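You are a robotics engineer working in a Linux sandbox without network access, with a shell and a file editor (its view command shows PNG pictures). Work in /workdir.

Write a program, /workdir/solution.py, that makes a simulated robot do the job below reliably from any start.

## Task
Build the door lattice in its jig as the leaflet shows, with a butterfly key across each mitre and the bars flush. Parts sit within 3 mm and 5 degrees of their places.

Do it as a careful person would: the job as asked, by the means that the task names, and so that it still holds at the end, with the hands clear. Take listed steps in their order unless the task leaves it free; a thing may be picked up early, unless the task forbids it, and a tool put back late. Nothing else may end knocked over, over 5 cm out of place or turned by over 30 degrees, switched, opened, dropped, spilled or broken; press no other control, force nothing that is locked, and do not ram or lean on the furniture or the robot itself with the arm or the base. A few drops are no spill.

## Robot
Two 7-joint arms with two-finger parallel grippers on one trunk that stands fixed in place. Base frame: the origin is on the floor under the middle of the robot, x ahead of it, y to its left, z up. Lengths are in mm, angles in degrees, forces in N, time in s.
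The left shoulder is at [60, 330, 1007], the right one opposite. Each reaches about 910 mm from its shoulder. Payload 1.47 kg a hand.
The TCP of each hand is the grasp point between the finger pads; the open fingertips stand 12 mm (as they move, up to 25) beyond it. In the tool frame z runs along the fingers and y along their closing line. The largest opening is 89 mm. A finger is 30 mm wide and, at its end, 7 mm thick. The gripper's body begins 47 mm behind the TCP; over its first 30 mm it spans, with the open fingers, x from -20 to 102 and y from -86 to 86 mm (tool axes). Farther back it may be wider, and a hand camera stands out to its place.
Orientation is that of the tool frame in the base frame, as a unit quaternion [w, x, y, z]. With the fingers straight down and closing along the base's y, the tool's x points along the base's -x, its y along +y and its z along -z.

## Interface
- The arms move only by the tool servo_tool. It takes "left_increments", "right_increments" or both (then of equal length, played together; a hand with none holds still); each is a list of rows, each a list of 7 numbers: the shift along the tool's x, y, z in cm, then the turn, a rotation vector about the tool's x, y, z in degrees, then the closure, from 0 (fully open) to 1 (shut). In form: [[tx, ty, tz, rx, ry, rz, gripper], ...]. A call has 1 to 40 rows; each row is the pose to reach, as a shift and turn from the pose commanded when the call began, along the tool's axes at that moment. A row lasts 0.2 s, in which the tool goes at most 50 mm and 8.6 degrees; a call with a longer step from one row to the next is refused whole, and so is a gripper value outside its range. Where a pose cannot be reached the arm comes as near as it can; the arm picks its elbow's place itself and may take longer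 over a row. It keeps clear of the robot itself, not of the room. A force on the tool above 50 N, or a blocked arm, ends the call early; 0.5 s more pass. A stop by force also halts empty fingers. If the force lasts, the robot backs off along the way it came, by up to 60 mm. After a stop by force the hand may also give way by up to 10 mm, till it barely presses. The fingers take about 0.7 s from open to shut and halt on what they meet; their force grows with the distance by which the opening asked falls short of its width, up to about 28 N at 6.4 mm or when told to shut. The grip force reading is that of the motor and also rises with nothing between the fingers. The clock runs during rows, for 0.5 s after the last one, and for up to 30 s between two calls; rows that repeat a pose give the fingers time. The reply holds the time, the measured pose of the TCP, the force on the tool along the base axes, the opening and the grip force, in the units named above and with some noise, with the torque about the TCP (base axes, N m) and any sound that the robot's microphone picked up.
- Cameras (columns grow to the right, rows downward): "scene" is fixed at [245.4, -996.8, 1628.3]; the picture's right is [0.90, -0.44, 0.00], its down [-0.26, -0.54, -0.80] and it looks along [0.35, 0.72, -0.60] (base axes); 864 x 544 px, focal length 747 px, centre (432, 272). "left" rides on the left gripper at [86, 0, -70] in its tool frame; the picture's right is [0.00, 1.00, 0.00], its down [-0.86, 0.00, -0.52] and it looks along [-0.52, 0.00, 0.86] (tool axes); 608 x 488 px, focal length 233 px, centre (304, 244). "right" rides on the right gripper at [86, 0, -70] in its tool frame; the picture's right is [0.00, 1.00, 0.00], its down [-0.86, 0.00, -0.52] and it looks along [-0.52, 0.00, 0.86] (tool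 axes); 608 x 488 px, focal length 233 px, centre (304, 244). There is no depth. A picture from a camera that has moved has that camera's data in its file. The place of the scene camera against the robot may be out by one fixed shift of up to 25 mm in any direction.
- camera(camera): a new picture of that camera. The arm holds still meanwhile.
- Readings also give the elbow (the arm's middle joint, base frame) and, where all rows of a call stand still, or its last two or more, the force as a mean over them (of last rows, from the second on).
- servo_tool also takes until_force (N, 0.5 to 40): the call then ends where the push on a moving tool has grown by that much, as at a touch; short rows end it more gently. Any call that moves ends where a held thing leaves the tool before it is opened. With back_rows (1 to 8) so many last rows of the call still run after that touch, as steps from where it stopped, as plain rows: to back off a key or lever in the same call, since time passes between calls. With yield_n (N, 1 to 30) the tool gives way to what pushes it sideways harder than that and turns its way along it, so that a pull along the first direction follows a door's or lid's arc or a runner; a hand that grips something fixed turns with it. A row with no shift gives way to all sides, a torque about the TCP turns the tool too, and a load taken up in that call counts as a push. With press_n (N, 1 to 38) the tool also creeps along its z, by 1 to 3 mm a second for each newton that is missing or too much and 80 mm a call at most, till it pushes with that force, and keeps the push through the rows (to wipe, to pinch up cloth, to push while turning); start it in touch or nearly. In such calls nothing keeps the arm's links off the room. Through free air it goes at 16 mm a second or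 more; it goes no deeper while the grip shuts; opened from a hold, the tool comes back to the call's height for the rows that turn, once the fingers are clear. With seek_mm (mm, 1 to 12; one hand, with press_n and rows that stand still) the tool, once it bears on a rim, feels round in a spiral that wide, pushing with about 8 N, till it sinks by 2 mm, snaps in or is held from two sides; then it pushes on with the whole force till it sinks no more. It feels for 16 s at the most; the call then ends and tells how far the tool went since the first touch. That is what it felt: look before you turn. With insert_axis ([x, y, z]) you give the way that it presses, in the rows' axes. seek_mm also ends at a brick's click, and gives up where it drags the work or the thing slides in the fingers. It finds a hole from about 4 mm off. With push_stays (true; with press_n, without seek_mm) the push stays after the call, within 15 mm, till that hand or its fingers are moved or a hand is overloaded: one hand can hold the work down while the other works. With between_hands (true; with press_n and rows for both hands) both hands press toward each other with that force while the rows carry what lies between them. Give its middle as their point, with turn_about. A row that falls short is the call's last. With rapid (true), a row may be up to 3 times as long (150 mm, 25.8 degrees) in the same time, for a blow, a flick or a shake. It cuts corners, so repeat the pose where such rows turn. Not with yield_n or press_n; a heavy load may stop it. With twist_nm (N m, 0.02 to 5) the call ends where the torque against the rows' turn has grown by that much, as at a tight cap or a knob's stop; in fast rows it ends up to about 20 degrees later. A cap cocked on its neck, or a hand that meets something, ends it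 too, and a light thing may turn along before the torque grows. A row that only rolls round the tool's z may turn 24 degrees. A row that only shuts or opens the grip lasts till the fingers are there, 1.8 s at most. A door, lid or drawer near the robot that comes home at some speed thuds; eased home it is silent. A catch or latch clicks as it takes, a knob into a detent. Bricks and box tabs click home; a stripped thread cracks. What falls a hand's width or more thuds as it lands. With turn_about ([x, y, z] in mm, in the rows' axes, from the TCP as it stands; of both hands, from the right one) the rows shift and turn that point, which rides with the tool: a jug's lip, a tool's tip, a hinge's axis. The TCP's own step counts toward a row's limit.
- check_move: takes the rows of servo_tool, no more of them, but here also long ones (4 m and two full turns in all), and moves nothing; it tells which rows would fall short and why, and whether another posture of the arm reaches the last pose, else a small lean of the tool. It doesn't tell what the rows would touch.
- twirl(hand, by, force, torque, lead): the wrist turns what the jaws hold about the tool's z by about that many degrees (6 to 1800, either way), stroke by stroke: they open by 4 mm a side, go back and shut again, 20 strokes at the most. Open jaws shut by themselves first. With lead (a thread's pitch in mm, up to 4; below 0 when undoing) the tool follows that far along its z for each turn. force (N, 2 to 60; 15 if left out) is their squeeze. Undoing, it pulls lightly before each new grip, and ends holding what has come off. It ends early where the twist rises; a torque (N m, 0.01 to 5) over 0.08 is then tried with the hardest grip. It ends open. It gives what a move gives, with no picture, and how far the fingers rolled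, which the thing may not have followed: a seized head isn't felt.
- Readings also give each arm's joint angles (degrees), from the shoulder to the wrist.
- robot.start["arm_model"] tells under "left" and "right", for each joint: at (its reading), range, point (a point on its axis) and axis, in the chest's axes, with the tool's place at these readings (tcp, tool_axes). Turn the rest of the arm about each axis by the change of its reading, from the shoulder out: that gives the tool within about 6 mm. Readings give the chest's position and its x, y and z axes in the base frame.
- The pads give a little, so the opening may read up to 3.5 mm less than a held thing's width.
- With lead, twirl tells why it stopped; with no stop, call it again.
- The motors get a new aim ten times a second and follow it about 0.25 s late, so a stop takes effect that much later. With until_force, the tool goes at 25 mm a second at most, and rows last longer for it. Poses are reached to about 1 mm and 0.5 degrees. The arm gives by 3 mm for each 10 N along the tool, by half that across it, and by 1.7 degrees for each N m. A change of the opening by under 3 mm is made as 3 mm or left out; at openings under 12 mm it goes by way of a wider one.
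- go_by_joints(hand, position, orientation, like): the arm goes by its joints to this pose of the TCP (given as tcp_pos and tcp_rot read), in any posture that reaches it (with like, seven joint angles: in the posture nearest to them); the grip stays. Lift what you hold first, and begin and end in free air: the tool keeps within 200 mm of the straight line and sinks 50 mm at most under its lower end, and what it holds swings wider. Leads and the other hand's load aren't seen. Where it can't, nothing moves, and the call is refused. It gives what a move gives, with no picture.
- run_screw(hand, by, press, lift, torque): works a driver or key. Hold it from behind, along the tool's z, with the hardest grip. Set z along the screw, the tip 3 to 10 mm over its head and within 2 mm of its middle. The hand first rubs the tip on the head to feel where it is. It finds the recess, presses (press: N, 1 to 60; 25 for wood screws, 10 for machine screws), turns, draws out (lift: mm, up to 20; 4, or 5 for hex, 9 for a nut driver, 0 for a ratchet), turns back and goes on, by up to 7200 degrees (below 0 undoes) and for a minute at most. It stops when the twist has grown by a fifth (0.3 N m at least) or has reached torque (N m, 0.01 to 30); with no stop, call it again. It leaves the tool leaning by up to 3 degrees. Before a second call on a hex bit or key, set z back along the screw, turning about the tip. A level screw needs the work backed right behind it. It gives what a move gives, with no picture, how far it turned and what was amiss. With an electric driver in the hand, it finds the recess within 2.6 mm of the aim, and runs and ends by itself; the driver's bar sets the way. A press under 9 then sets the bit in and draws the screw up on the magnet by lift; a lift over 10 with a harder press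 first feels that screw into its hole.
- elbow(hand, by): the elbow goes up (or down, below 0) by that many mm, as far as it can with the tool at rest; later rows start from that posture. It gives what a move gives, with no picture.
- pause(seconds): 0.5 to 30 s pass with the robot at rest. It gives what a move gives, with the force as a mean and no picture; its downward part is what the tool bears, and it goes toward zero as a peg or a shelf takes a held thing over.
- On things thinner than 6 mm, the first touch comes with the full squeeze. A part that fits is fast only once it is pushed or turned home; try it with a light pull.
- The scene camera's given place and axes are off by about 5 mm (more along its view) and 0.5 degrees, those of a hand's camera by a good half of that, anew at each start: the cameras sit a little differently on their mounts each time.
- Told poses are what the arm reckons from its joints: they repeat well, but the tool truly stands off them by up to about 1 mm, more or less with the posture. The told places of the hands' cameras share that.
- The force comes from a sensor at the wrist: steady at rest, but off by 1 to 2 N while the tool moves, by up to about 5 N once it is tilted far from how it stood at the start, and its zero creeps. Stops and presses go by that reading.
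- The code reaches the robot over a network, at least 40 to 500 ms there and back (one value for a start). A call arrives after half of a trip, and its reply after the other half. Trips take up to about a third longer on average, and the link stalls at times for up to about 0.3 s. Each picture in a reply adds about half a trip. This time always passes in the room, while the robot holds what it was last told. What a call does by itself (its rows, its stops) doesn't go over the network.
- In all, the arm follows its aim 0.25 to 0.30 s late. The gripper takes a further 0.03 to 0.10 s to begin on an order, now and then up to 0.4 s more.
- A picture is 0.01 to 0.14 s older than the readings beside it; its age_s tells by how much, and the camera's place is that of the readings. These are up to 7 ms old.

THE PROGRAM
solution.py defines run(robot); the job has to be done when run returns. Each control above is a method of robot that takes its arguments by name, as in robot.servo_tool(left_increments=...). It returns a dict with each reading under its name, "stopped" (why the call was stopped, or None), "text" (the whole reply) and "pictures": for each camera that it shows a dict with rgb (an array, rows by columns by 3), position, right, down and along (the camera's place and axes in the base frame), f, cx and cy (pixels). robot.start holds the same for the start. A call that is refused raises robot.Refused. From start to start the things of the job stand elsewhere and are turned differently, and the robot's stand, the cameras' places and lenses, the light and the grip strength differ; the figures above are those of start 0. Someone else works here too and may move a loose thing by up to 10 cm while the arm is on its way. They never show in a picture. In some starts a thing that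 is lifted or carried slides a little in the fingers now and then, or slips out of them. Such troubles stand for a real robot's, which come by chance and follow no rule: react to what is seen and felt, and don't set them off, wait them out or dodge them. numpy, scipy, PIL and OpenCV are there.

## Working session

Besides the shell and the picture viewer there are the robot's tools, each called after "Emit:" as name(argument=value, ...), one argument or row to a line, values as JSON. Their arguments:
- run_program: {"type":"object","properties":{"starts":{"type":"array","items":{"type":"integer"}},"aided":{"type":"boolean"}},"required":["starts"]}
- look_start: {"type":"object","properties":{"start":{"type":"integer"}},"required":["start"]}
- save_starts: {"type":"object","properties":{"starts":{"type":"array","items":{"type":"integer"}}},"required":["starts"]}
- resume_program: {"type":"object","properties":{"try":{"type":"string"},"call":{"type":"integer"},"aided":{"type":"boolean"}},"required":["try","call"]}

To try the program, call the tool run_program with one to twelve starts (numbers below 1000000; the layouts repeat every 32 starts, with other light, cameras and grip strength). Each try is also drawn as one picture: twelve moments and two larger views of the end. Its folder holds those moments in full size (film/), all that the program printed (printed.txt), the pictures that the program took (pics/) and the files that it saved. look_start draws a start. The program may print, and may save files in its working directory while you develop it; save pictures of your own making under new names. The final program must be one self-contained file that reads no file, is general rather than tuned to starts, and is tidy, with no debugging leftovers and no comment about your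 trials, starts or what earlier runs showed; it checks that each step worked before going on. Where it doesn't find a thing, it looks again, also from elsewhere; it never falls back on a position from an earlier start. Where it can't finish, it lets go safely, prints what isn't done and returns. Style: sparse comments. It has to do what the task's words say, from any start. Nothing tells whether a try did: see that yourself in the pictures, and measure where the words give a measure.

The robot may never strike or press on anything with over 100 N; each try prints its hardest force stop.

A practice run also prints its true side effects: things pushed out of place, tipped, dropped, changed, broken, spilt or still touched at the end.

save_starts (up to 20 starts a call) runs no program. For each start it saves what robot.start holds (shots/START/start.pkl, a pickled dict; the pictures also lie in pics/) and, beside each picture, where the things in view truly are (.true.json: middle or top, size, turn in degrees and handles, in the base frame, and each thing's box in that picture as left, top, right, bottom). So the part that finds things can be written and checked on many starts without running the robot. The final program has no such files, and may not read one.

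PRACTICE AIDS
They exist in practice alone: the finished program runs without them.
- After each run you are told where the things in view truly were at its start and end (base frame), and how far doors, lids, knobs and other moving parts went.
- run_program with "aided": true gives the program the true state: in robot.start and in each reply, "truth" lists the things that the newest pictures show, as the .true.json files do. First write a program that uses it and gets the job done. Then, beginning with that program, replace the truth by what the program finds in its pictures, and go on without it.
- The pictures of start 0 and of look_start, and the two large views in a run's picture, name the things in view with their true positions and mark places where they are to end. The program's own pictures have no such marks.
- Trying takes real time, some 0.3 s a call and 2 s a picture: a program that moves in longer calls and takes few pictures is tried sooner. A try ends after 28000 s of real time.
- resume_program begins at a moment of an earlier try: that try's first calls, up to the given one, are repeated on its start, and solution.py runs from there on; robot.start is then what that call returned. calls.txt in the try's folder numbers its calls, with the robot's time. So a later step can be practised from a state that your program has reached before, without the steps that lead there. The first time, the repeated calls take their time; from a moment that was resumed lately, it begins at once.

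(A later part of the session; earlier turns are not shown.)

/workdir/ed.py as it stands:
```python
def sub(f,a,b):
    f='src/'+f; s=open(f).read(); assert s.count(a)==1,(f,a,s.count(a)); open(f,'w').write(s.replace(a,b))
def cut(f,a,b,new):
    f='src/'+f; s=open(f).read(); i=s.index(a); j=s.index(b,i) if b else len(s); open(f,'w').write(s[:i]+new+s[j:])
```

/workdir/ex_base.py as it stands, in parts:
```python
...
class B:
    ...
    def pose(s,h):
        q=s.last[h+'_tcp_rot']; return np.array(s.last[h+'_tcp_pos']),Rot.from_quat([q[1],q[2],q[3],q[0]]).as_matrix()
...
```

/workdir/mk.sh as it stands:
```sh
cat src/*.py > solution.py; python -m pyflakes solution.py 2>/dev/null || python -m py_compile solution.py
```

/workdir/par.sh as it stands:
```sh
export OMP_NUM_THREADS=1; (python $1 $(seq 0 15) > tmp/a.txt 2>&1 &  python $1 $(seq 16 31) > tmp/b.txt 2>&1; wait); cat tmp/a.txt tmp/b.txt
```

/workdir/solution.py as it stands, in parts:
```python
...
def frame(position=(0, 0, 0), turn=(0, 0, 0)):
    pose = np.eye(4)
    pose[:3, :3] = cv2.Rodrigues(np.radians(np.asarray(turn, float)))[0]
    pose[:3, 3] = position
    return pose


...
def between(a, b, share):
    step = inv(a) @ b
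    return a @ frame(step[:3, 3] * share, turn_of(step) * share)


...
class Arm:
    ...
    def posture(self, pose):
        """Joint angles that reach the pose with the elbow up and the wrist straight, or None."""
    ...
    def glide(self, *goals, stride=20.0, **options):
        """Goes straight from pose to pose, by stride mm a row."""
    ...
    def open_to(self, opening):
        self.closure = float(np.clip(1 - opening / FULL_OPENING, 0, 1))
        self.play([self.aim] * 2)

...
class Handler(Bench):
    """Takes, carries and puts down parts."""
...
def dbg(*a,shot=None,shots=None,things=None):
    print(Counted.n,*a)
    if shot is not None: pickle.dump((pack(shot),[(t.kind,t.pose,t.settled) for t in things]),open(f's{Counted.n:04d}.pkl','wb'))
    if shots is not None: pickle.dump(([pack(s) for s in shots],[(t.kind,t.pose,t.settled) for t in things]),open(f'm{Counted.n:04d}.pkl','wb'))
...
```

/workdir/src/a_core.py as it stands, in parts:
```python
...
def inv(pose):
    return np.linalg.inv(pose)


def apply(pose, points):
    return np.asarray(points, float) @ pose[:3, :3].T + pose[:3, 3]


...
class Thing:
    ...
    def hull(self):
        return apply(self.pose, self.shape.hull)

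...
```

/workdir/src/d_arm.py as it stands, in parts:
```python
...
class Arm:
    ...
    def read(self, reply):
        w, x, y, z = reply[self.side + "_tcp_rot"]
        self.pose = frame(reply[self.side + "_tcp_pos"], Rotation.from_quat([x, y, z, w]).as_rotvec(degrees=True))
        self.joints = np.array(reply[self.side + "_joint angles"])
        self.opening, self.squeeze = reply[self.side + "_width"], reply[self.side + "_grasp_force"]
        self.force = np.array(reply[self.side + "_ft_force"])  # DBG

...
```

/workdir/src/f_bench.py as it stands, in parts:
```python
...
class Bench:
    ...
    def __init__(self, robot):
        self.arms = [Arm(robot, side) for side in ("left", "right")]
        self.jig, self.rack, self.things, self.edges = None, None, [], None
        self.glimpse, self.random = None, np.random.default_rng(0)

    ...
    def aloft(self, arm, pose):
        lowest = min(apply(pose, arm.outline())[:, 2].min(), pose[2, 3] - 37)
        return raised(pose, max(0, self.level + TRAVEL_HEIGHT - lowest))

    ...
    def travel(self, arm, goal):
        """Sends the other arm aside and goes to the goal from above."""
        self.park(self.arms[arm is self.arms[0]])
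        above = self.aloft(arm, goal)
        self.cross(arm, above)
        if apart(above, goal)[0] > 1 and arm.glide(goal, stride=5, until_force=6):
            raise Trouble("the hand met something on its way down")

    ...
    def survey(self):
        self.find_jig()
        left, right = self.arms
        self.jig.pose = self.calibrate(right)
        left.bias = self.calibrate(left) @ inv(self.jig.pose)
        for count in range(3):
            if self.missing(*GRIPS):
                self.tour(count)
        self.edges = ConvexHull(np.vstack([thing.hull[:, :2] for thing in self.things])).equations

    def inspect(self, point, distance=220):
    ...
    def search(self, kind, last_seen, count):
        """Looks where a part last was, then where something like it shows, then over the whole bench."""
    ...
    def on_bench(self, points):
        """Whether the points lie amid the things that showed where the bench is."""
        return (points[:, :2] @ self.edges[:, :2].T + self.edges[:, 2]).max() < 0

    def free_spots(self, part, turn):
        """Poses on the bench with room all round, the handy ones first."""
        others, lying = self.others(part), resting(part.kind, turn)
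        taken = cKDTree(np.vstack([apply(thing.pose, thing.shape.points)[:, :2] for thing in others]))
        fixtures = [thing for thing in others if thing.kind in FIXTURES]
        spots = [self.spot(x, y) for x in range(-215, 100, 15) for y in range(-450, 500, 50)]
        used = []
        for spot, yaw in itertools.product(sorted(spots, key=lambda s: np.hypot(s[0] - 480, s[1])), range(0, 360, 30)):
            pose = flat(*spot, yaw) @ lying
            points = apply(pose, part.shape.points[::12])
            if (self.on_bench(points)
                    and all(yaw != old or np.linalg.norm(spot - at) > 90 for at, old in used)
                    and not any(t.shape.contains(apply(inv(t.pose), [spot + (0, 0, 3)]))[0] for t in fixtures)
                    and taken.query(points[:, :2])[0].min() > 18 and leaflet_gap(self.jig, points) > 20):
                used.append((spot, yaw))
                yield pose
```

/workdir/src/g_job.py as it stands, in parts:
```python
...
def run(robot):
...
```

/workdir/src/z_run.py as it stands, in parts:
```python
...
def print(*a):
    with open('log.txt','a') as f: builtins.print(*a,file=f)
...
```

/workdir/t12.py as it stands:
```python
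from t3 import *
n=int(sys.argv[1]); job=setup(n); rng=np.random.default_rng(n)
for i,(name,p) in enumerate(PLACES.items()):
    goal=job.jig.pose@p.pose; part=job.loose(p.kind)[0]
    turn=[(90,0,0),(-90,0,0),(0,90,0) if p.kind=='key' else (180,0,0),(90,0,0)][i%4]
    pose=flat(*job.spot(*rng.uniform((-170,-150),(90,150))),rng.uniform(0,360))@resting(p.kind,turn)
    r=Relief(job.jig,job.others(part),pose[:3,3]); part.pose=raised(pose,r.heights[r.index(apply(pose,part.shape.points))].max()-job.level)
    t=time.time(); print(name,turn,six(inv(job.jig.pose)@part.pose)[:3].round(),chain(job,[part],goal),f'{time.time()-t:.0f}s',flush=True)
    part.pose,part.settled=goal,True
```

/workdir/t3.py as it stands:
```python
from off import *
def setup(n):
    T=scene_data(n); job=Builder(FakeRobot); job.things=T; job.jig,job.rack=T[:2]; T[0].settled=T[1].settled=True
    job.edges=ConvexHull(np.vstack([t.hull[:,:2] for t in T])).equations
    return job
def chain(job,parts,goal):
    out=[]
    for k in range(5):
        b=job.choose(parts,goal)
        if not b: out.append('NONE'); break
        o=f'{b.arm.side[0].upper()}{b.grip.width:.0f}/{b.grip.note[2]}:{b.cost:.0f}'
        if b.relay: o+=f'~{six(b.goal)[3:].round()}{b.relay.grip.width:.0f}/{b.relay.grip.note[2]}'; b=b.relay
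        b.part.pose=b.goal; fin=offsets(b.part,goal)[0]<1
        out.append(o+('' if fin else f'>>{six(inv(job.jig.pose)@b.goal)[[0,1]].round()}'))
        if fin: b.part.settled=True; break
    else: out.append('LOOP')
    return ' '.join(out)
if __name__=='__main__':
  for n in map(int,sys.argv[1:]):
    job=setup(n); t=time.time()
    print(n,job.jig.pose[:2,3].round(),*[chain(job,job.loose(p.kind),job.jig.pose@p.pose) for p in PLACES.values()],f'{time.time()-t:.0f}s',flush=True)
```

```bash
cd /workdir && python - <<'E'
from ed import *
sub('f_bench.py','''        self.edges = ConvexHull(np.vstack([thing.hull[:, :2] for thing in self.things])).equations
''','''        corners = apply(inv(self.jig.pose), np.vstack([thing.hull for thing in self.things]))[:, :2]
        self.bounds = corners.min(0), corners.max(0)
''')
sub('f_bench.py','self.things, self.edges = ','self.things, self.bounds = ')
sub('f_bench.py','''        return (points[:, :2] @ self.edges[:, :2].T + self.edges[:, 2]).max() < 0
''','''        points = apply(inv(self.jig.pose), points)[:, :2]
        return (points == points.clip(*self.bounds)).all()
''')
sub('f_bench.py','range(-450, 500, 50)','range(-450, 550, 25)')
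s=open('t3.py').read().replace("    job.edges=ConvexHull(np.vstack([t.hull[:,:2] for t in T])).equations","    c=apply(inv(job.jig.pose),np.vstack([t.hull for t in T]))[:,:2]; job.bounds=c.min(0),c.max(0)"); open('t3.py','w').write(s)
E
export OMP_NUM_THREADS=1; (for n in 0 6 15; do timeout 570 python t12.py $n; done > tmp/a.txt 2>&1 & for n in 29 2 14; do timeout 570 python t12.py $n; done > tmp/b.txt 2>&1; wait); cat tmp/a.txt tmp/b.txt | grep -E "LOOP|NONE|Error| [0-9][0-9]+s$"; cat tmp/a.txt tmp/b.txt | wc -l; sh par.sh t3.py | cut -c1-250; python - <<'E'
from t3 import *
B=np.array([np.r_[setup(n).bounds] for n in range(32)]); print(B.min(0),B.max(0))
E
```

```text
96
0 [721.  80.] L32/20:2 L32/30:3 L43/26:13 L32/20:1 L16/40:8 R16/40:8 R16/20:7 R28/30:4 L31/45:8 L8/40:6 R8/30:4 R8/30:2 R8/40:4 R8/40:3 R8/30:3 R8/20:2 5s
1 [671.  29.] L32/20:2 L32/30:3 L43/18:12 L32/20:2 L28/30:5 R28/40:7 R28/10:5 R28/20:3 L8/40:4 R8/30:3 R8/20:2 R8/20:2 R8/20:2 R8/20:2 R8/20:2 R8/20:1 5s
2 [621. 130.] L32/20:2 L43/14:11 L32/20:3 L32/20:1 L28/20:3 L28/20:3 L28/20:3 R28/20:3 L8/20:3 L8/20:3 R8/20:2 R8/20:2 R8/30:3 R8/20:2 R8/20:2 R8/20:2 5s
3 [671.  30.] L32/20:2 L32/20:2 L43/18:12 L32/20:2 L28/30:5 L28/40:6 R28/20:5 R28/30:4 R8/40:5 R8/30:3 R8/20:2 R8/20:2 R8/20:2 R8/20:2 R8/20:2 R8/20:1 5s
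4 [721.  30.] L32/20:2 L32/30:3 L43/26:14 L32/20:2 L16/40:8 R16/40:8 L28/40:5 R28/20:3 R43/45:9 R8/40:6 R8/30:3 R8/20:2 R8/30:3 R8/30:2 R8/20:2 R8/20:2 5s
5 [621. -20.] L32/20:2 R32/10:8 L32/20:6 L32/20:1 L28/20:4 R28/20:4 R28/20:4 R16/10:7 R8/20:2 R8/20:2 R8/20:2 R8/20:2 R8/20:2 R8/20:2 R8/20:2 R8/20:1 5s
6 [722. -70.] L32/20:2 L32/40:5 L32/20:14>>[-95. 275.] R43/26:12 L32/20:2 R28/40:8 R28/40:7 R28/20:4 R28/20:3 R43/25:8 R8/30:4 R8/20:2 R8/20:2 R8/20:2 R8/20:2 R8/20:2 R8/20:2 9s
7 [670. -21.] L32/20:2 L32/30:3 L43/22:13 L32/20:1 R28/40:5 R28/30:5 L28/20:3 R28/20:3 R8/40:4 R8/20:3 R8/20:2 R8/20:4 R8/20:2 R8/20:2 R8/20:2 R8/20:1 5s
8 [670.  30.] L32/20:2 L43/14:12 L43/18:12 L32/20:1 L28/30:5 L28/40:5 L28/20:4 R28/20:2 R8/40:5 R8/30:3 R8/20:2 R8/20:2 R8/20:2 R8/20:2 R8/20:2 R8/20:1 5s
9 [621.  79.] L32/20:2 L32/20:4 L32/20:3 L32/20:2 L28/20:3 L28/20:4 R28/20:4 R28/10:3 R8/30:3 R8/20:2 R8/20:2 R8/20:4 R8/20:2 R8/20:2 R8/20:2 R8/20:1 5s
10 [671.  80.] L32/20:2 L32/20:2 L43/14:11 L43/14:13 L28/20:5 L28/30:6 R16/20:8 R28/20:3 L8/30:4 R8/30:3 R8/20:2 L8/20:3 R8/30:3 R8/20:2 R8/20:2 R8/20:2 5s
11 [621. -20.] L32/20:2 L32/20:2 L32/20:6 L32/20:1 L28/20:4 R28/20:4 R28/20:4 R28/40:5 R8/20:2 R8/20:2 R8/20:2 R8/20:2 R8/20:2 R8/20:2 R8/20:2 R8/20:1 5s
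12 [621.  30.] L32/20:2 L32/20:2 L32/20:4 L32/20:1 L28/20:4 R28/20:4 R28/20:4 R16/40:8 R8/20:3 R8/20:2 R8/20:2 R8/20:2 R8/20:2 R8/20:1 R8/20:2 R8/20:1 5s
13 [671.  80.] L32/20:2 L32/10:8 L43/14:11 L32/20:3 L28/20:4 L28/30:5 L28/20:3 R28/20:3 L8/30:4 R8/30:3 R8/20:2 R8/20:4 R8/30:3 R8/20:2 R8/20:2 R8/20:2 5s
14 [671. -70.] L32/20:2 L32/40:3 R43/14:11 L32/20:1 R28/30:5 R28/20:4 R28/20:4 R28/20:3 R8/30:3 R8/20:2 R8/20:2 R8/20:2 R8/20:2 R8/20:2 R8/20:2 R8/20:1 5s
15 [571. -20.] L32/20:2 L32/10:6 L32/20:3 L32/20:1 R28/20:3 R28/20:4 L28/10:3 R28/10:3 R8/20:2 R8/20:2 R8/20:1 L8/20:2 R8/20:2 R8/20:1 R8/20:1 R8/20:1 5s
16 [720.  30.] L32/20:2 L43/26:16 L31/22:14 L32/20:2 L16/40:8 R16/40:8 R16/20:8 R28/20:3 R43/45:9 R8/40:6 R8/30:3 R8/20:2 R8/30:3 R8/30:2 R8/20:2 R8/20:2 5s
17 [671. 130.] L32/20:2 L32/20:2 L43/14:11 L32/10:7 L28/20:4 L28/30:5 L28/30:4 R28/20:3 L8/30:4 L8/30:3 R8/30:3 R8/20:2 R8/40:4 R8/30:3 R8/20:2 R8/20:2 5s
18 [721.  29.] L32/20:2 L32/30:3 L43/26:14 L32/20:2 L16/40:9 R16/40:8 L28/30:4 R28/20:3 R43/45:9 L8/40:4 R8/30:3 R8/20:2 R8/30:3 R8/30:2 R8/20:2 R8/20:2 5s
19 [671. -20.] L32/20:2 L31/14:13 L43/22:13 L32/20:2 R28/40:5 R28/30:5 R28/20:4 R28/30:5 R8/30:4 R8/20:2 R8/20:2 R8/20:2 R8/20:2 R8/20:2 R8/20:2 R8/20:1 5s
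20 [721.  80.] L32/20:2 L32/20:2 L43/26:13 L32/20:1 L28/40:6 L28/40:7 L28/20:5 R28/20:3 L31/45:9 L8/40:5 R8/30:3 R8/20:3 R8/40:4 R8/40:3 R8/30:2 R8/20:2 5s
21 [671. -20.] L32/20:2 L32/30:2 L43/22:13 L32/20:2 R28/40:5 R28/30:5 R28/20:4 R28/20:4 R8/30:4 R8/20:2 R8/20:2 R8/20:4 R8/20:2 R8/20:2 R8/20:2 R8/20:1 5s
22 [671.  80.] L32/20:2 L32/20:2 L43/14:11 L32/20:5>>[-200.  250.] L32/20:2 L28/20:4 L28/30:5 L28/20:3 R28/20:3 L8/20:3 R8/30:3 R8/20:2 R8/20:2 R8/30:3 R8/20:2 R8/20:2 R8/20:2 6s
23 [671.  80.] L32/20:3 L32/20:4 L43/14:11 L32/20:1 L28/30:5 L28/30:5 R16/20:7 R28/20:3 L8/30:4 L8/30:3 R8/20:2 R8/20:2 R8/30:3 R8/20:2 R8/20:2 R8/20:2 5s
24 [721. -20.] L32/20:2 L32/20:4>>[-200.   50.] R32/20:2 L31/26:15 L32/30:3 L16/40:9 R16/40:8 R28/20:4 R28/40:5 R43/35:9 R8/40:4 R8/20:2 R8/20:4 R8/30:2 R8/30:2 R8/20:2 R8/20:2 9s
25 [621.  80.] L32/20:3 L32/10:5 L32/20:3 L32/20:1 L28/20:4 L28/20:4 L28/30:4 R28/20:3 L8/20:2 R8/20:2 R8/20:2 R8/20:2 R8/20:2 R8/20:2 R8/20:2 R8/20:1 5s
26 [721. -20.] L32/20:2 L31/26:14 R43/26:14 L32/20:2 L16/40:9 R16/40:8 R28/20:4 R28/20:3 R43/45:9 R8/40:5 R8/20:2 R8/20:3 R8/30:2 R8/30:2 R8/20:2 R8/20:2 5s
27 [621.  29.] L32/20:2 L32/20:4 L32/20:4 L32/20:1 L28/20:4 R28/20:4 R28/20:4 R28/20:4 L8/20:2 R8/20:2 R8/20:2 L8/20:2 R8/20:2 R8/20:1 R8/20:2 R8/20:1 5s
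28 [721.  79.] L32/20:2 L32/20:2 L43/26:13 L43/14:17 L28/40:6 L28/40:7 L28/40:5 R28/20:3 L43/25:10 L8/40:5 R8/30:3 R8/20:2 R8/40:4 R8/40:3 R8/30:2 R8/20:2 5s
29 [721. 132.] L32/20:2 L32/20:2 L43/22:12 L32/20:1 L28/40:6 L28/40:6 L28/20:4 R28/20:3 L43/35:8 L8/40:5 L8/40:4 R8/30:3 R8/40:6 R8/40:5 R8/40:3 R8/30:2 5s
30 [721.  30.] L32/20:2 L43/26:17 L31/26:15 L32/20:2 L16/40:8 R16/40:8 L28/40:5 R28/20:3 R43/45:9 R8/40:6 R8/30:3 R8/20:2 R8/30:3 R8/30:2 R8/20:2 R8/20:2 5s
31 [621.  79.] L32/20:2 L32/20:1 L32/20:3 L31/14:13 L28/20:3 L28/20:4 L28/20:3 R28/20:3 L8/20:2 R8/20:2 R8/20:2 R8/20:2 R8/20:2 R8/20:2 R8/20:2 R8/20:1 5s
[-247.6  -530.91  144.75  429.9 ] [-192.79 -435.42  290.48  573.85]
```

```bash
cd /workdir && python - <<'E'
from ed import *
sub('f_bench.py','range(-215, 100, 15)','range(-185, 100, 15)')
open('tmp/zz_inject.py','w').write('''
class Inject: rng=None; n=0; last=None
plain_insert=Handler.insert
def insert(self,arm,goal):
    if Inject.rng is None: Inject.rng=np.random.default_rng(int(abs(self.jig.pose[0,3])*1e6)%99991)
    rng=Inject.rng
    if not arm.snug and Inject.n<5 and arm.held is not Inject.last and rng.random()<.27:
        Inject.n+=1; Inject.last=held=arm.held
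        mid=between(arm.aim,self.aloft(arm,arm.bias@goal@inv(arm.grip)),min(1,rng.uniform(0,1.2)))
        if arm.posture(mid) is not None: self.travel(arm,self.aloft(arm,mid))
        dbg('INJECT',held.kind)
        arm.held=None; s=rng.choice((-1,1)); arm.glide(arm.aim@frame(turn=(s*rng.uniform(0,30),0,0)))
        back=arm.aim; arm.open_to(arm.width+12); arm.open_to(0); arm.held=held
    plain_insert(self,arm,goal)
Handler.insert=insert
''')
E
sh mk.sh; cat tmp/zz_inject.py >> solution.py; python -c "import solution"
```

```text
(no output)
```

Emit:
run_program(
  starts=[1,3,5,6,9,15,16,29],
)

```text
start 1: the program ran to its end; ended at 1051 s after 603 calls; force stops 0; side effects: none; picture: runs/023_start1/film.png
truly, at the start (base frame, mm): 
truly, at the end (base frame, mm):

start 3: the program ran to its end; ended at 1697 s after 943 calls; force stops 0; side effects: none; picture: runs/023_start3/film.png
truly, at the start (base frame, mm): 
truly, at the end (base frame, mm):

start 5: the program ran to its end; ended at 790 s after 480 calls; force stops 0; side effects: none; picture: runs/023_start5/film.png
truly, at the start (base frame, mm): 
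truly, at the end (base frame, mm):

start 6: the program ran to its end; ended at 2182 s after 1272 calls; force stops 0; side effects: butterfly key on the floor; picture: runs/023_start6/film.png
truly, at the start (base frame, mm): 
truly, at the end (base frame, mm):

start 9: the program ran to its end; ended at 906 s after 482 calls; force stops 0; side effects: none; picture: runs/023_start9/film.png
truly, at the start (base frame, mm): 
truly, at the end (base frame, mm):

start 15: the program ran to its end; ended at 1142 s after 778 calls; force stops 0; side effects: none; picture: runs/023_start15/film.png
truly, at the start (base frame, mm): 
truly, at the end (base frame, mm): mitred side middle [680.0, -21.0, 759.0], turned 90.0 degrees; butterfly key middle [462.0, 89.0, 770.0], turned -135.0 degrees; mitred side middle [462.0, -20.0, 759.0], turned -90.0 degrees; butterfly key middle [462.0, -129.0, 770.0], turned 135.0 degrees; mitred side middle [571.0, -129.0, 759.0], turned 0.0 degrees; butterfly key middle [680.0, -129.0, 770.0], turned -136.0 degrees; mitred side middle [571.0, 89.0, 759.0], turned 180.0 degrees; butterfly key middle [680.0, 88.0, 770.0], turned -44.0 degrees; lattice bar middle [505.0, -20.0, 761.0], turned -90.0 degrees; lattice bar middle [545.0, -20.0, 761.0], turned 90.0 degrees; lattice bar middle [597.0, -20.0, 761.0], turned 90.0 degrees; lattice bar middle [637.0, -20.0, 761.0], turned 90.0 degrees; lattice bar middle [570.0, -87.0, 761.0], turned 180.0 degrees; lattice bar middle [571.0, 46.0, 761.0], turned 0.0 degrees; lattice bar middle [571.0, 6.0, 761.0], turned 0.0 degrees; lattice bar middle [571.0, -46.0, 761.0], turned 0.0 degrees

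start 16: the program ran to its end; ended at 1650 s after 930 calls; force stops 0; side effects: butterfly key on the floor; picture: runs/023_start16/film.png
truly, at the start (base frame, mm): 
truly, at the end (base frame, mm):

start 29: the program ran to its end; ended at 1722 s after 1057 calls; force stops 0; side effects: none; picture: runs/023_start29/film.png
truly, at the start (base frame, mm): 
truly, at the end (base frame, mm): mitred side middle [721.0, 239.0, 759.0], turned 180.0 degrees; butterfly key middle [612.0, 239.0, 770.0], turned 44.0 degrees; mitred side middle [721.0, 21.0, 759.0], turned 0.0 degrees; butterfly key middle [612.0, 22.0, 770.0], turned 135.0 degrees; mitred side middle [612.0, 130.0, 759.0], turned -90.0 degrees; butterfly key middle [830.0, 22.0, 770.0], turned 45.0 degrees; mitred side middle [830.0, 130.0, 759.0], turned 90.0 degrees; butterfly key middle [830.0, 239.0, 770.0], turned 135.0 degrees; lattice bar middle [787.0, 130.0, 761.0], turned 90.0 degrees; lattice bar middle [695.0, 130.0, 761.0], turned -90.0 degrees; lattice bar middle [655.0, 130.0, 761.0], turned 90.0 degrees; lattice bar middle [747.0, 130.0, 761.0], turned -90.0 degrees; lattice bar middle [721.0, 157.0, 761.0], turned 0.0 degrees; lattice bar middle [738.0, -31.0, 744.0], turned 2.0 degrees; lattice bar middle [722.0, 104.0, 761.0], turned -180.0 degrees; lattice bar middle [722.0, 197.0, 761.0], turned 0.0 degrees
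```

```bash
cd /workdir && cat > st2.py <<'E'
import subprocess,sys,re
o=subprocess.run(['python','st.py']+sys.argv[1:],capture_output=True,text=True)
for l in (o.stdout+o.stderr).splitlines():
    if l.startswith('runs'): print(l); continue
    for seg in l.split(' | '):
        if re.search(r'!|PRESS|F:|END|\{|Trace',seg) or seg.count('=')>1: print('   ',seg)
E
python st2.py 023
```

```text
runs/023_start1 FAILED
    156 lr: <L20,32> s0.02@161 !161:isn't where it was! <L30,32> {183 INJECT rail} !187:out of the fingers! {200 anyhow rail 0.99 [672.43 131.28} (23.3,23.9) <L20,32> {226 INJECT rail} !230:out of the fingers! {246 anyhow rail 0.36 [718.2 115.74} {259 anyhow rail 0.44 [670.81 112.57} {286 anyhow rail 0.86 [671.67 125.39} !295:it can't be taken! {311 anyhow rail 0.3 [690.74 107.49} {326 anyhow rail 0.89 [671.62 125.31} !339:it can't be taken! {353 anyhow rail 0.9 [671.72 125.23} !368:it can't be taken! {383 anyhow rail 0.58 [ 687.54} {398 anyhow rail 0.91 [671.63 125.41} !413:it can't be taken! {428 anyhow rail 0.9 [671.66 125.15} !441:it can't be taken! {456 anyhow rail 0.9 [671.86 125.35} !471:it can't be taken! {486 anyhow rail 0.64 [ 677.91} {500 anyhow rail 0.93 [671.58 125.32} !514:it can't be taken! {529 anyhow rail 0.91 [672.01 125.85} !542:it can't be taken! {557 anyhow rail 0.89 [67
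runs/023_start3 FAILED
    81 nr: <L20,32> {95 INJECT rail} !99:out of the fingers! {114 anyhow rail 0.97 [594.28 94.} <L20,32> -0.4=-0.4 (0.3,0.1)
    215 flk: <L30,27.7> {227 INJECT key} !231:out of the fingers! {241 anyhow key 0.64 [ 859.73} {252 anyhow key 0.59 [ 875.15} {281 anyhow key 0.43 [461.81 187.07} {296 anyhow key 0.45 [415.87 206.59} <L40,27.7> {324 INJECT key} !328:out of the fingers! {338 anyhow key 0.65 [859.79 124.58} {349 anyhow key 0.56 [860.41 116.76} {377 anyhow key 1.0 [732.84 41.58} <L20,15.6> {402 INJECT key} !406:out of the fingers! {418 anyhow key 0.99 [837.99 131.42} {445 anyhow key 1.0 [718.97 108.64} <R40,27.7> 0.7=0.7 (0.3,-0.1)
    481 frk: <R40,27.7> 34.8 !513:row can; nothing moved! <L40,27.7> {570 INJECT key} !574:out of the fingers! {590 anyhow key 0.99 [728.14 -13.78} <L40,27.7> h0.73@615 0.3=0.3 (0.6,-1.3)
    649 nrk: !649:of the fingers' reach! {658 anyhow key 0.6 [876.77 113.73} {669 anyhow key 0.7 [ 875.43} {697 anyhow key 0.45 [460.71 188.08} {710 anyhow key 0.53 [422.48 206.47} !710:is to be seen! {724 anyhow key 0.69 [863.89 123.96} {735 anyhow key 0.67 [ 875.43} {764 anyhow key 0.56 [464.64 192.87} {779 anyhow key 0.49 [ 425.73} !779:is to be seen! {793 anyhow key 0.7 [ 878.11} !804:it can't be taken! {815 anyhow key 0.67 [872.14 336.51} {826 anyhow key 0.73 [871.55 323.54} {855 anyhow key 0.44 [454.11 184.7} {868 anyhow key 0.44 [407.36 197.39} !868:is to be seen! {881 anyhow key 0.99 [823.38 132.33} !881:of the fingers' reach! {892 anyhow key 0.6 [866.48 121.71} {903 anyhow key 0.6 [876.3 116.48} !931:it can't be taken! {939 anyhow key 0.96 [837.65 131.02} !939:of the fingers' reach! Stopped: a part is out of the fingers' reach. Not done: near right key, lower bar 1, lower bar 2, low
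runs/023_start5 FAILED
    131 fr: <L20,32> {147 INJECT rail} !151:out of the fingers! {164 anyhow rail 0.87 [ 730.63} !178:it can't be taken! {191 anyhow rail 1.0 [738.5 -13.63} (12.0,11.9) !204:it can't be taken! {217 anyhow rail 0.86 [ 730.71} !231:it can't be taken! {244 anyhow rail 0.99 [738.52 -13.62} (12.0,11.8) !258:it can't be taken! {271 anyhow rail 0.99 [738.57 -13.69} (12.0,12.0) !285:it can't be taken! {298 anyhow rail 0.98 [738.69 -13.59} (12.1,11.9) !312:it can't be taken! {325 anyhow rail 0.99 [738.64 -13.61} (12.1,11.9) !340:it can't be taken! {353 anyhow rail 0.99 [738.56 -13.65} (12.0,12.0) !367:it can't be taken! {380 anyhow rail 0.97 [739.79 -13.59} (13.4,14.7) !395:it can't be taken! {408 anyhow rail 0.99 [738.62 -13.64} (12.1,11.9) !423:it can't be taken! {436 anyhow rail 0.99 [738.56 -13.63} (12.0,12.0) !450:it can't be taken! {463 anyhow rail 0.98 [738.68 -13.62} (12.1,11.8) !478:it can't 
runs/023_start6 FAILED
    247 frk: <R40,27.7> 34.7 !282:row can; nothing moved! THUD <R40,27.7> {342 INJECT key} !346:out of the fingers! <R40,15.6> -0.3=-0.3 (0.3,0.3)
    391 nlk: <L20,27.7> s0.13@400 !400:isn't where it was! {410 anyhow key 0.5 [ 330.68} {414 anyhow key 0.65 [ 307.86} {446 anyhow key 0.53 [ 517.79} {457 anyhow key 0.47 [ 468.13} <R20,27.7> -0.3=-0.3 (0.7,0.3)
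    482 nrk: !482:is to be seen! {495 anyhow key 0.41 [506.08 88.97} {510 anyhow key 0.45 [428.92 114.62} {545 anyhow key 0.43 [ 501.75} {558 anyhow key 0.44 [ 471.92} !571:is to be seen! {585 anyhow key 0.42 [515.02 82.76} {600 anyhow key 0.46 [422.48 115.01} {632 anyhow key 0.37 [ 517.34} {643 anyhow key 0.47 [ 477.57} !656:is to be seen! {671 anyhow key 0.51 [532.82 84.98} {686 anyhow key 0.44 [474.86 101.06} {720 anyhow key 0.5 [ 528.71} {731 anyhow key 0.47 [ 490.4} !744:is to be seen! {758 anyhow key 0.44 [ 518.24} {773 anyhow key 0.46 [436.35 105.57} {807 anyhow key 0.5 [ 518.61} {820 anyhow key 0.47 [ 467.65} !833:is to be seen! {847 anyhow key 0.55 [502.16 81.93} {862 anyhow key 0.56 [410.25 113.14} {894 anyhow key 0.48 [ 512.04} {905 anyhow key 0.47 [ 461.52} !918:is to be seen! {933 anyhow key 0.68 [526.47 90.94} {948 anyhow key 0.41 [449.61 108.7} {982 anyhow key 0.5 [ 529.27} {9
runs/023_start9 FAILED
    107 rr: <L20,32> {123 INJECT rail} !127:out of the fingers! {142 anyhow lower bar 1.0 [} {142 anyhow rail 0.93 [625.03 -40.} (12.8,13.1) !157:it can't be taken! {171 anyhow rail 0.89 [625.02 -39.79} (12.6,13.2) !186:it can't be taken! {201 anyhow rail 0.93 [625.06 -40.05} (12.9,13.1) !216:it can't be taken! {231 anyhow rail 0.92 [625.06 -39.98} (12.8,13.0) !246:it can't be taken! {260 anyhow rail 0.9 [625.01 -39.83} (12.6,13.0) !275:it can't be taken! {290 anyhow rail 0.94 [625.02 -40.05} (12.9,13.1) !305:it can't be taken! {319 anyhow rail 0.94 [625.03 -39.96} (12.8,13.1) !334:it can't be taken! {347 anyhow rail 0.9 [624.93 -39.85} (12.7,13.1) !362:it can't be taken! {377 anyhow rail 0.93 [625.01 -39.99} (12.8,13.1) !391:it can't be taken! {406 anyhow rail 0.91 [625.05 -39.92} (12.7,13.1) !421:it can't be taken! {436 anyhow rail 0.9 [624.94 -39.79} (12.6,13.0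) !451:it can't be taken! {4
    Traceback (most recent call last):
```

```bash
cd /workdir && sed -i "s/m=re.search(r'\\\\\]\\\\), (-?\\\\d+), (-?\\\\d+), (\[\\\\d.\]+)',l)/m=re.search(r'\\\\]\\\\), (-?\\\\d+), (-?\\\\d+), (?:np.float64.)?([\\\\d.]{1,4})',l)/" st.py && awk '$1>=270 && $1<=312' runs/023_start6/log.txt | cut -c1-260; python st2.py 023 | sed -n '/start15/,$p' | cut -c1-700
```

```text
271 refused it found no way there; nothing moved [ 744.74 -200.89  835.51]
273 refused it found no way there; nothing moved [ 782.85 -185.39  835.21]
274 TEXT ['right hand out of reach, approached as far as the arm can: row 1 (row 1: the arm is stretched; short by 21.0 mm and 4.0 degrees)']
275 refused it found no way there; nothing moved [ 821.47 -169.84  835.45]
276 TEXT ['right hand out of reach, approached as far as the arm can: row 1 (row 1: the arm is stretched; short by 21.0 mm and 4.0 degrees)']
277 shot
277 held 0.95 slip [ 0.38 -0.25  0.   -0.    0.    0.06] w 28.1
278 TEXT ['right hand out of reach, approached as far as the arm can: row 1 (row 1: the arm is stretched; short by 4.0 mm and 1.0 degrees)']
279 shot
279 held 0.9 slip [ 0.09 -0.03  0.    0.   -0.   -0.  ] w 28.1
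280 TEXT ['right hand out of reach, approached as far as the arm can: row 2 (row 2: the arm is stretched; short by 4.0 mm and 1.0 degrees)']
281 TEXT ['right hand out of reach, approached as far as the arm can: row 2 (row 2: the arm is stretched; short by 4.0 mm and 1.0 degrees)']
281    caught 34.74 [-77.04 -28.43] [ 0.5 -2.9  0.6]
282 TROUBLE a move was refused: row 1 steps farther than a row can; nothing moved
284 refused it found no way there; nothing moved [ 717.89 -175.73  834.51]
286 refused it found no way there; nothing moved [ 691.8  -151.37  834.64]
288 refused it found no way there; nothing moved [ 665.76 -126.83  835.08]
290 refused it found no way there; nothing moved [ 639.61 -102.67  834.91]
292 refused it found no way there; nothing moved [614.16 -78.35 835.61]
294 refused it found no way there; nothing moved [587.85 -53.98 835.56]
296 refused it found no way there; nothing moved [561.35 -29.32 835.48]
297 TEXT ['right hand out of reach, approached as far as the arm can: row 2 (row 2: joint 7 at its end (1 is at the shoulder); short by 5.0 mm and 2.0 degrees)']
298 refused it found no way there; nothing moved [535.23  -5.25 835.45]
299 TEXT ['right hand out of reach, approached as far as the arm can: row 1 (row 1: joint 7 at its end (1 is at the shoulder); short by 14.0 mm and 6.0 degrees)']
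300 shot
300 held 0.96 slip [ 0.08  0.14  0.   -0.    0.   -0.17] w 28.1
301 TEXT ['right hand out of reach, approached as far as the arm can: row 2 (row 2: joint 7 at its end (1 is at the shoulder); short by 3.0 mm and 2.0 degrees)']
302   open 28.1 32.0 [ 0.7 -0.6 -0.3]
303 SOUND heard thud, thud
303 TEXT ['heard: thud, thud']
runs/023_start15 
    234 nlk: <L10,27.7> {249 INJECT key} !253:out of the fingers! {267 anyhow key 1.0 [462.82 91.01} (21.4,17.3) <L20,27.7> {293 INJECT key} !297:out of the fingers! {311 anyhow key 0.99 [515.49 12.03} <R20,27.7> -1.7=-1.7 (0.7,0.3)
    496 ub1: <R20,8> {510 INJECT upper} !514:out of the fingers! {528 anyhow upper bar 1.0 [} (29.4,18.1) <L20,8> {558 INJECT upper} !562:out of the fingers! {575 anyhow upper bar 1.0 [570.29} (26.7,25.5) <R20,17.7> {616 offered 0.82} {618 passed 8.0} <L20,8> {641 INJECT upper} !645:out of the fingers! <R20,8> 0.3=0.3 (0.9,0.4)
    765 r: The lattice is built. END 778 1141.5
runs/023_start16 FAILED
    85 nr: <L20,32> 4.8=4.2 4.6 0.4=0.4 (0.6,0.3)
    209 flk: <L40,15.6> {227 INJECT key} !231:out of the fingers! <L30,15.6> h0.7@269 -1.1=-1.1 (0.7,-0.8)
    328 nrk: <R20,27.7> {341 INJECT key} THUD THUD !345:out of the fingers! {358 anyhow key 0.6 [502.09 -27.67} {373 anyhow key 0.49 [467.95 -35.46} !412:it can't be taken! {423 anyhow key 0.7 [ 915.02} {434 anyhow key 0.81 [ 916.13} !434:of the fingers' reach! {445 anyhow key 0.72 [ 919.07} {456 anyhow key 0.53 [904.89 -46.43} {489 anyhow key 0.53 [512.38 311.57} {505 anyhow key 0.44 [465.84 329.55} !505:is to be seen! {517 anyhow key 0.65 [928.39 -46.96} {528 anyhow key 0.67 [925.89 -45.95} !560:it can't be taken! {568 anyhow key 0.6 [ 915.95} {579 anyhow key 0.62 [909.2 -47.68} {611 anyhow key 0.45 [513.44 208.02} {625 anyhow key 0.33 [461.18 227.79}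 !625:is to be seen! {637 anyhow key 0.
runs/023_start29 FAILED
    159 lr: <L20,32> {169 INJECT rail} !173:out of the fingers! <L30,32> -0.1=-0.1 (0.2,0.1)
    287 nlk: <L20,27.7> h0.77@298 {300 INJECT key} !304:out of the fingers! <L10,27.7> s0.41@335 !335:isn't where it was! {344 anyhow key 0.54 [330.45 389.06} {348 anyhow key 0.48 [286.02 443.16} <L20,27.7> h0.67@392 W0.84 21.3=21.6 21.4=21.3 12.8=13.0 13.1=12.9 13.1=13.0 !424:key didn't go in! <L30,27.7> {454 INJECT key} !458:out of the fingers! {473 anyhow key 1.0 [ 613.84} (1.0,0.7)
    486 nrk: !486:it can't be taken! {497 anyhow key 0.63 [ 924.19} {508 anyhow key 0.68 [922.52 35.63} {536 anyhow key 1.0 [541.06 138.86} <L20,27.7> 7.0=6.9 7.6 5.0=6.3 h0.71@575 W1.0 7.5=7.0 6.9 0.2=0.2 (1.6,-1.0)
    754 ub2: <R40,8> {765 INJECT upper} !769:out of the fingers! {782 anyhow upper bar 1.0 [} <R40,8> {806 INJECT upper} !810:out of the fingers! {823 anyhow upper bar 1.0 [} <R30,8> 16.1 -0.1=-0.1 (0.7,0.2)
    858 ub3: <R20,17.7> {878 offered 0.92} {880 passed 7.9} <L20,8> 0.2=0.2 (0.6,0.0)
    920 ub4: {928 drag [-51.68} !930:to be dragged clear! {943 anyhow upper bar 1.0 [} !943:it can't be taken! {956 anyhow upper bar 1.0 [} !956:it can't be taken! {968 anyhow upper bar 1.0 [} !968:it can't be taken! {980 anyhow upper bar 1.0 [} !980:it can't be taken! {993 anyhow upper bar 1.0 [} !993:it can't be taken! {1005 anyhow upper bar 1.0 [737.95} !1005:it can't be taken! {1017 anyhow upper bar 1.0 [} !1017:it can't be taken! {1030 anyhow upper bar 1.0 [} !1030:it can't be taken! {1041 anyhow upper bar 1.0 [} !1041:it can't be taken! {1053 anyhow upper bar 1.0 [} !1053:it can't be taken! Stopped: the upper bar lies so that it can't be taken. Not done: upper bar 4. END 1057 1721.9
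```

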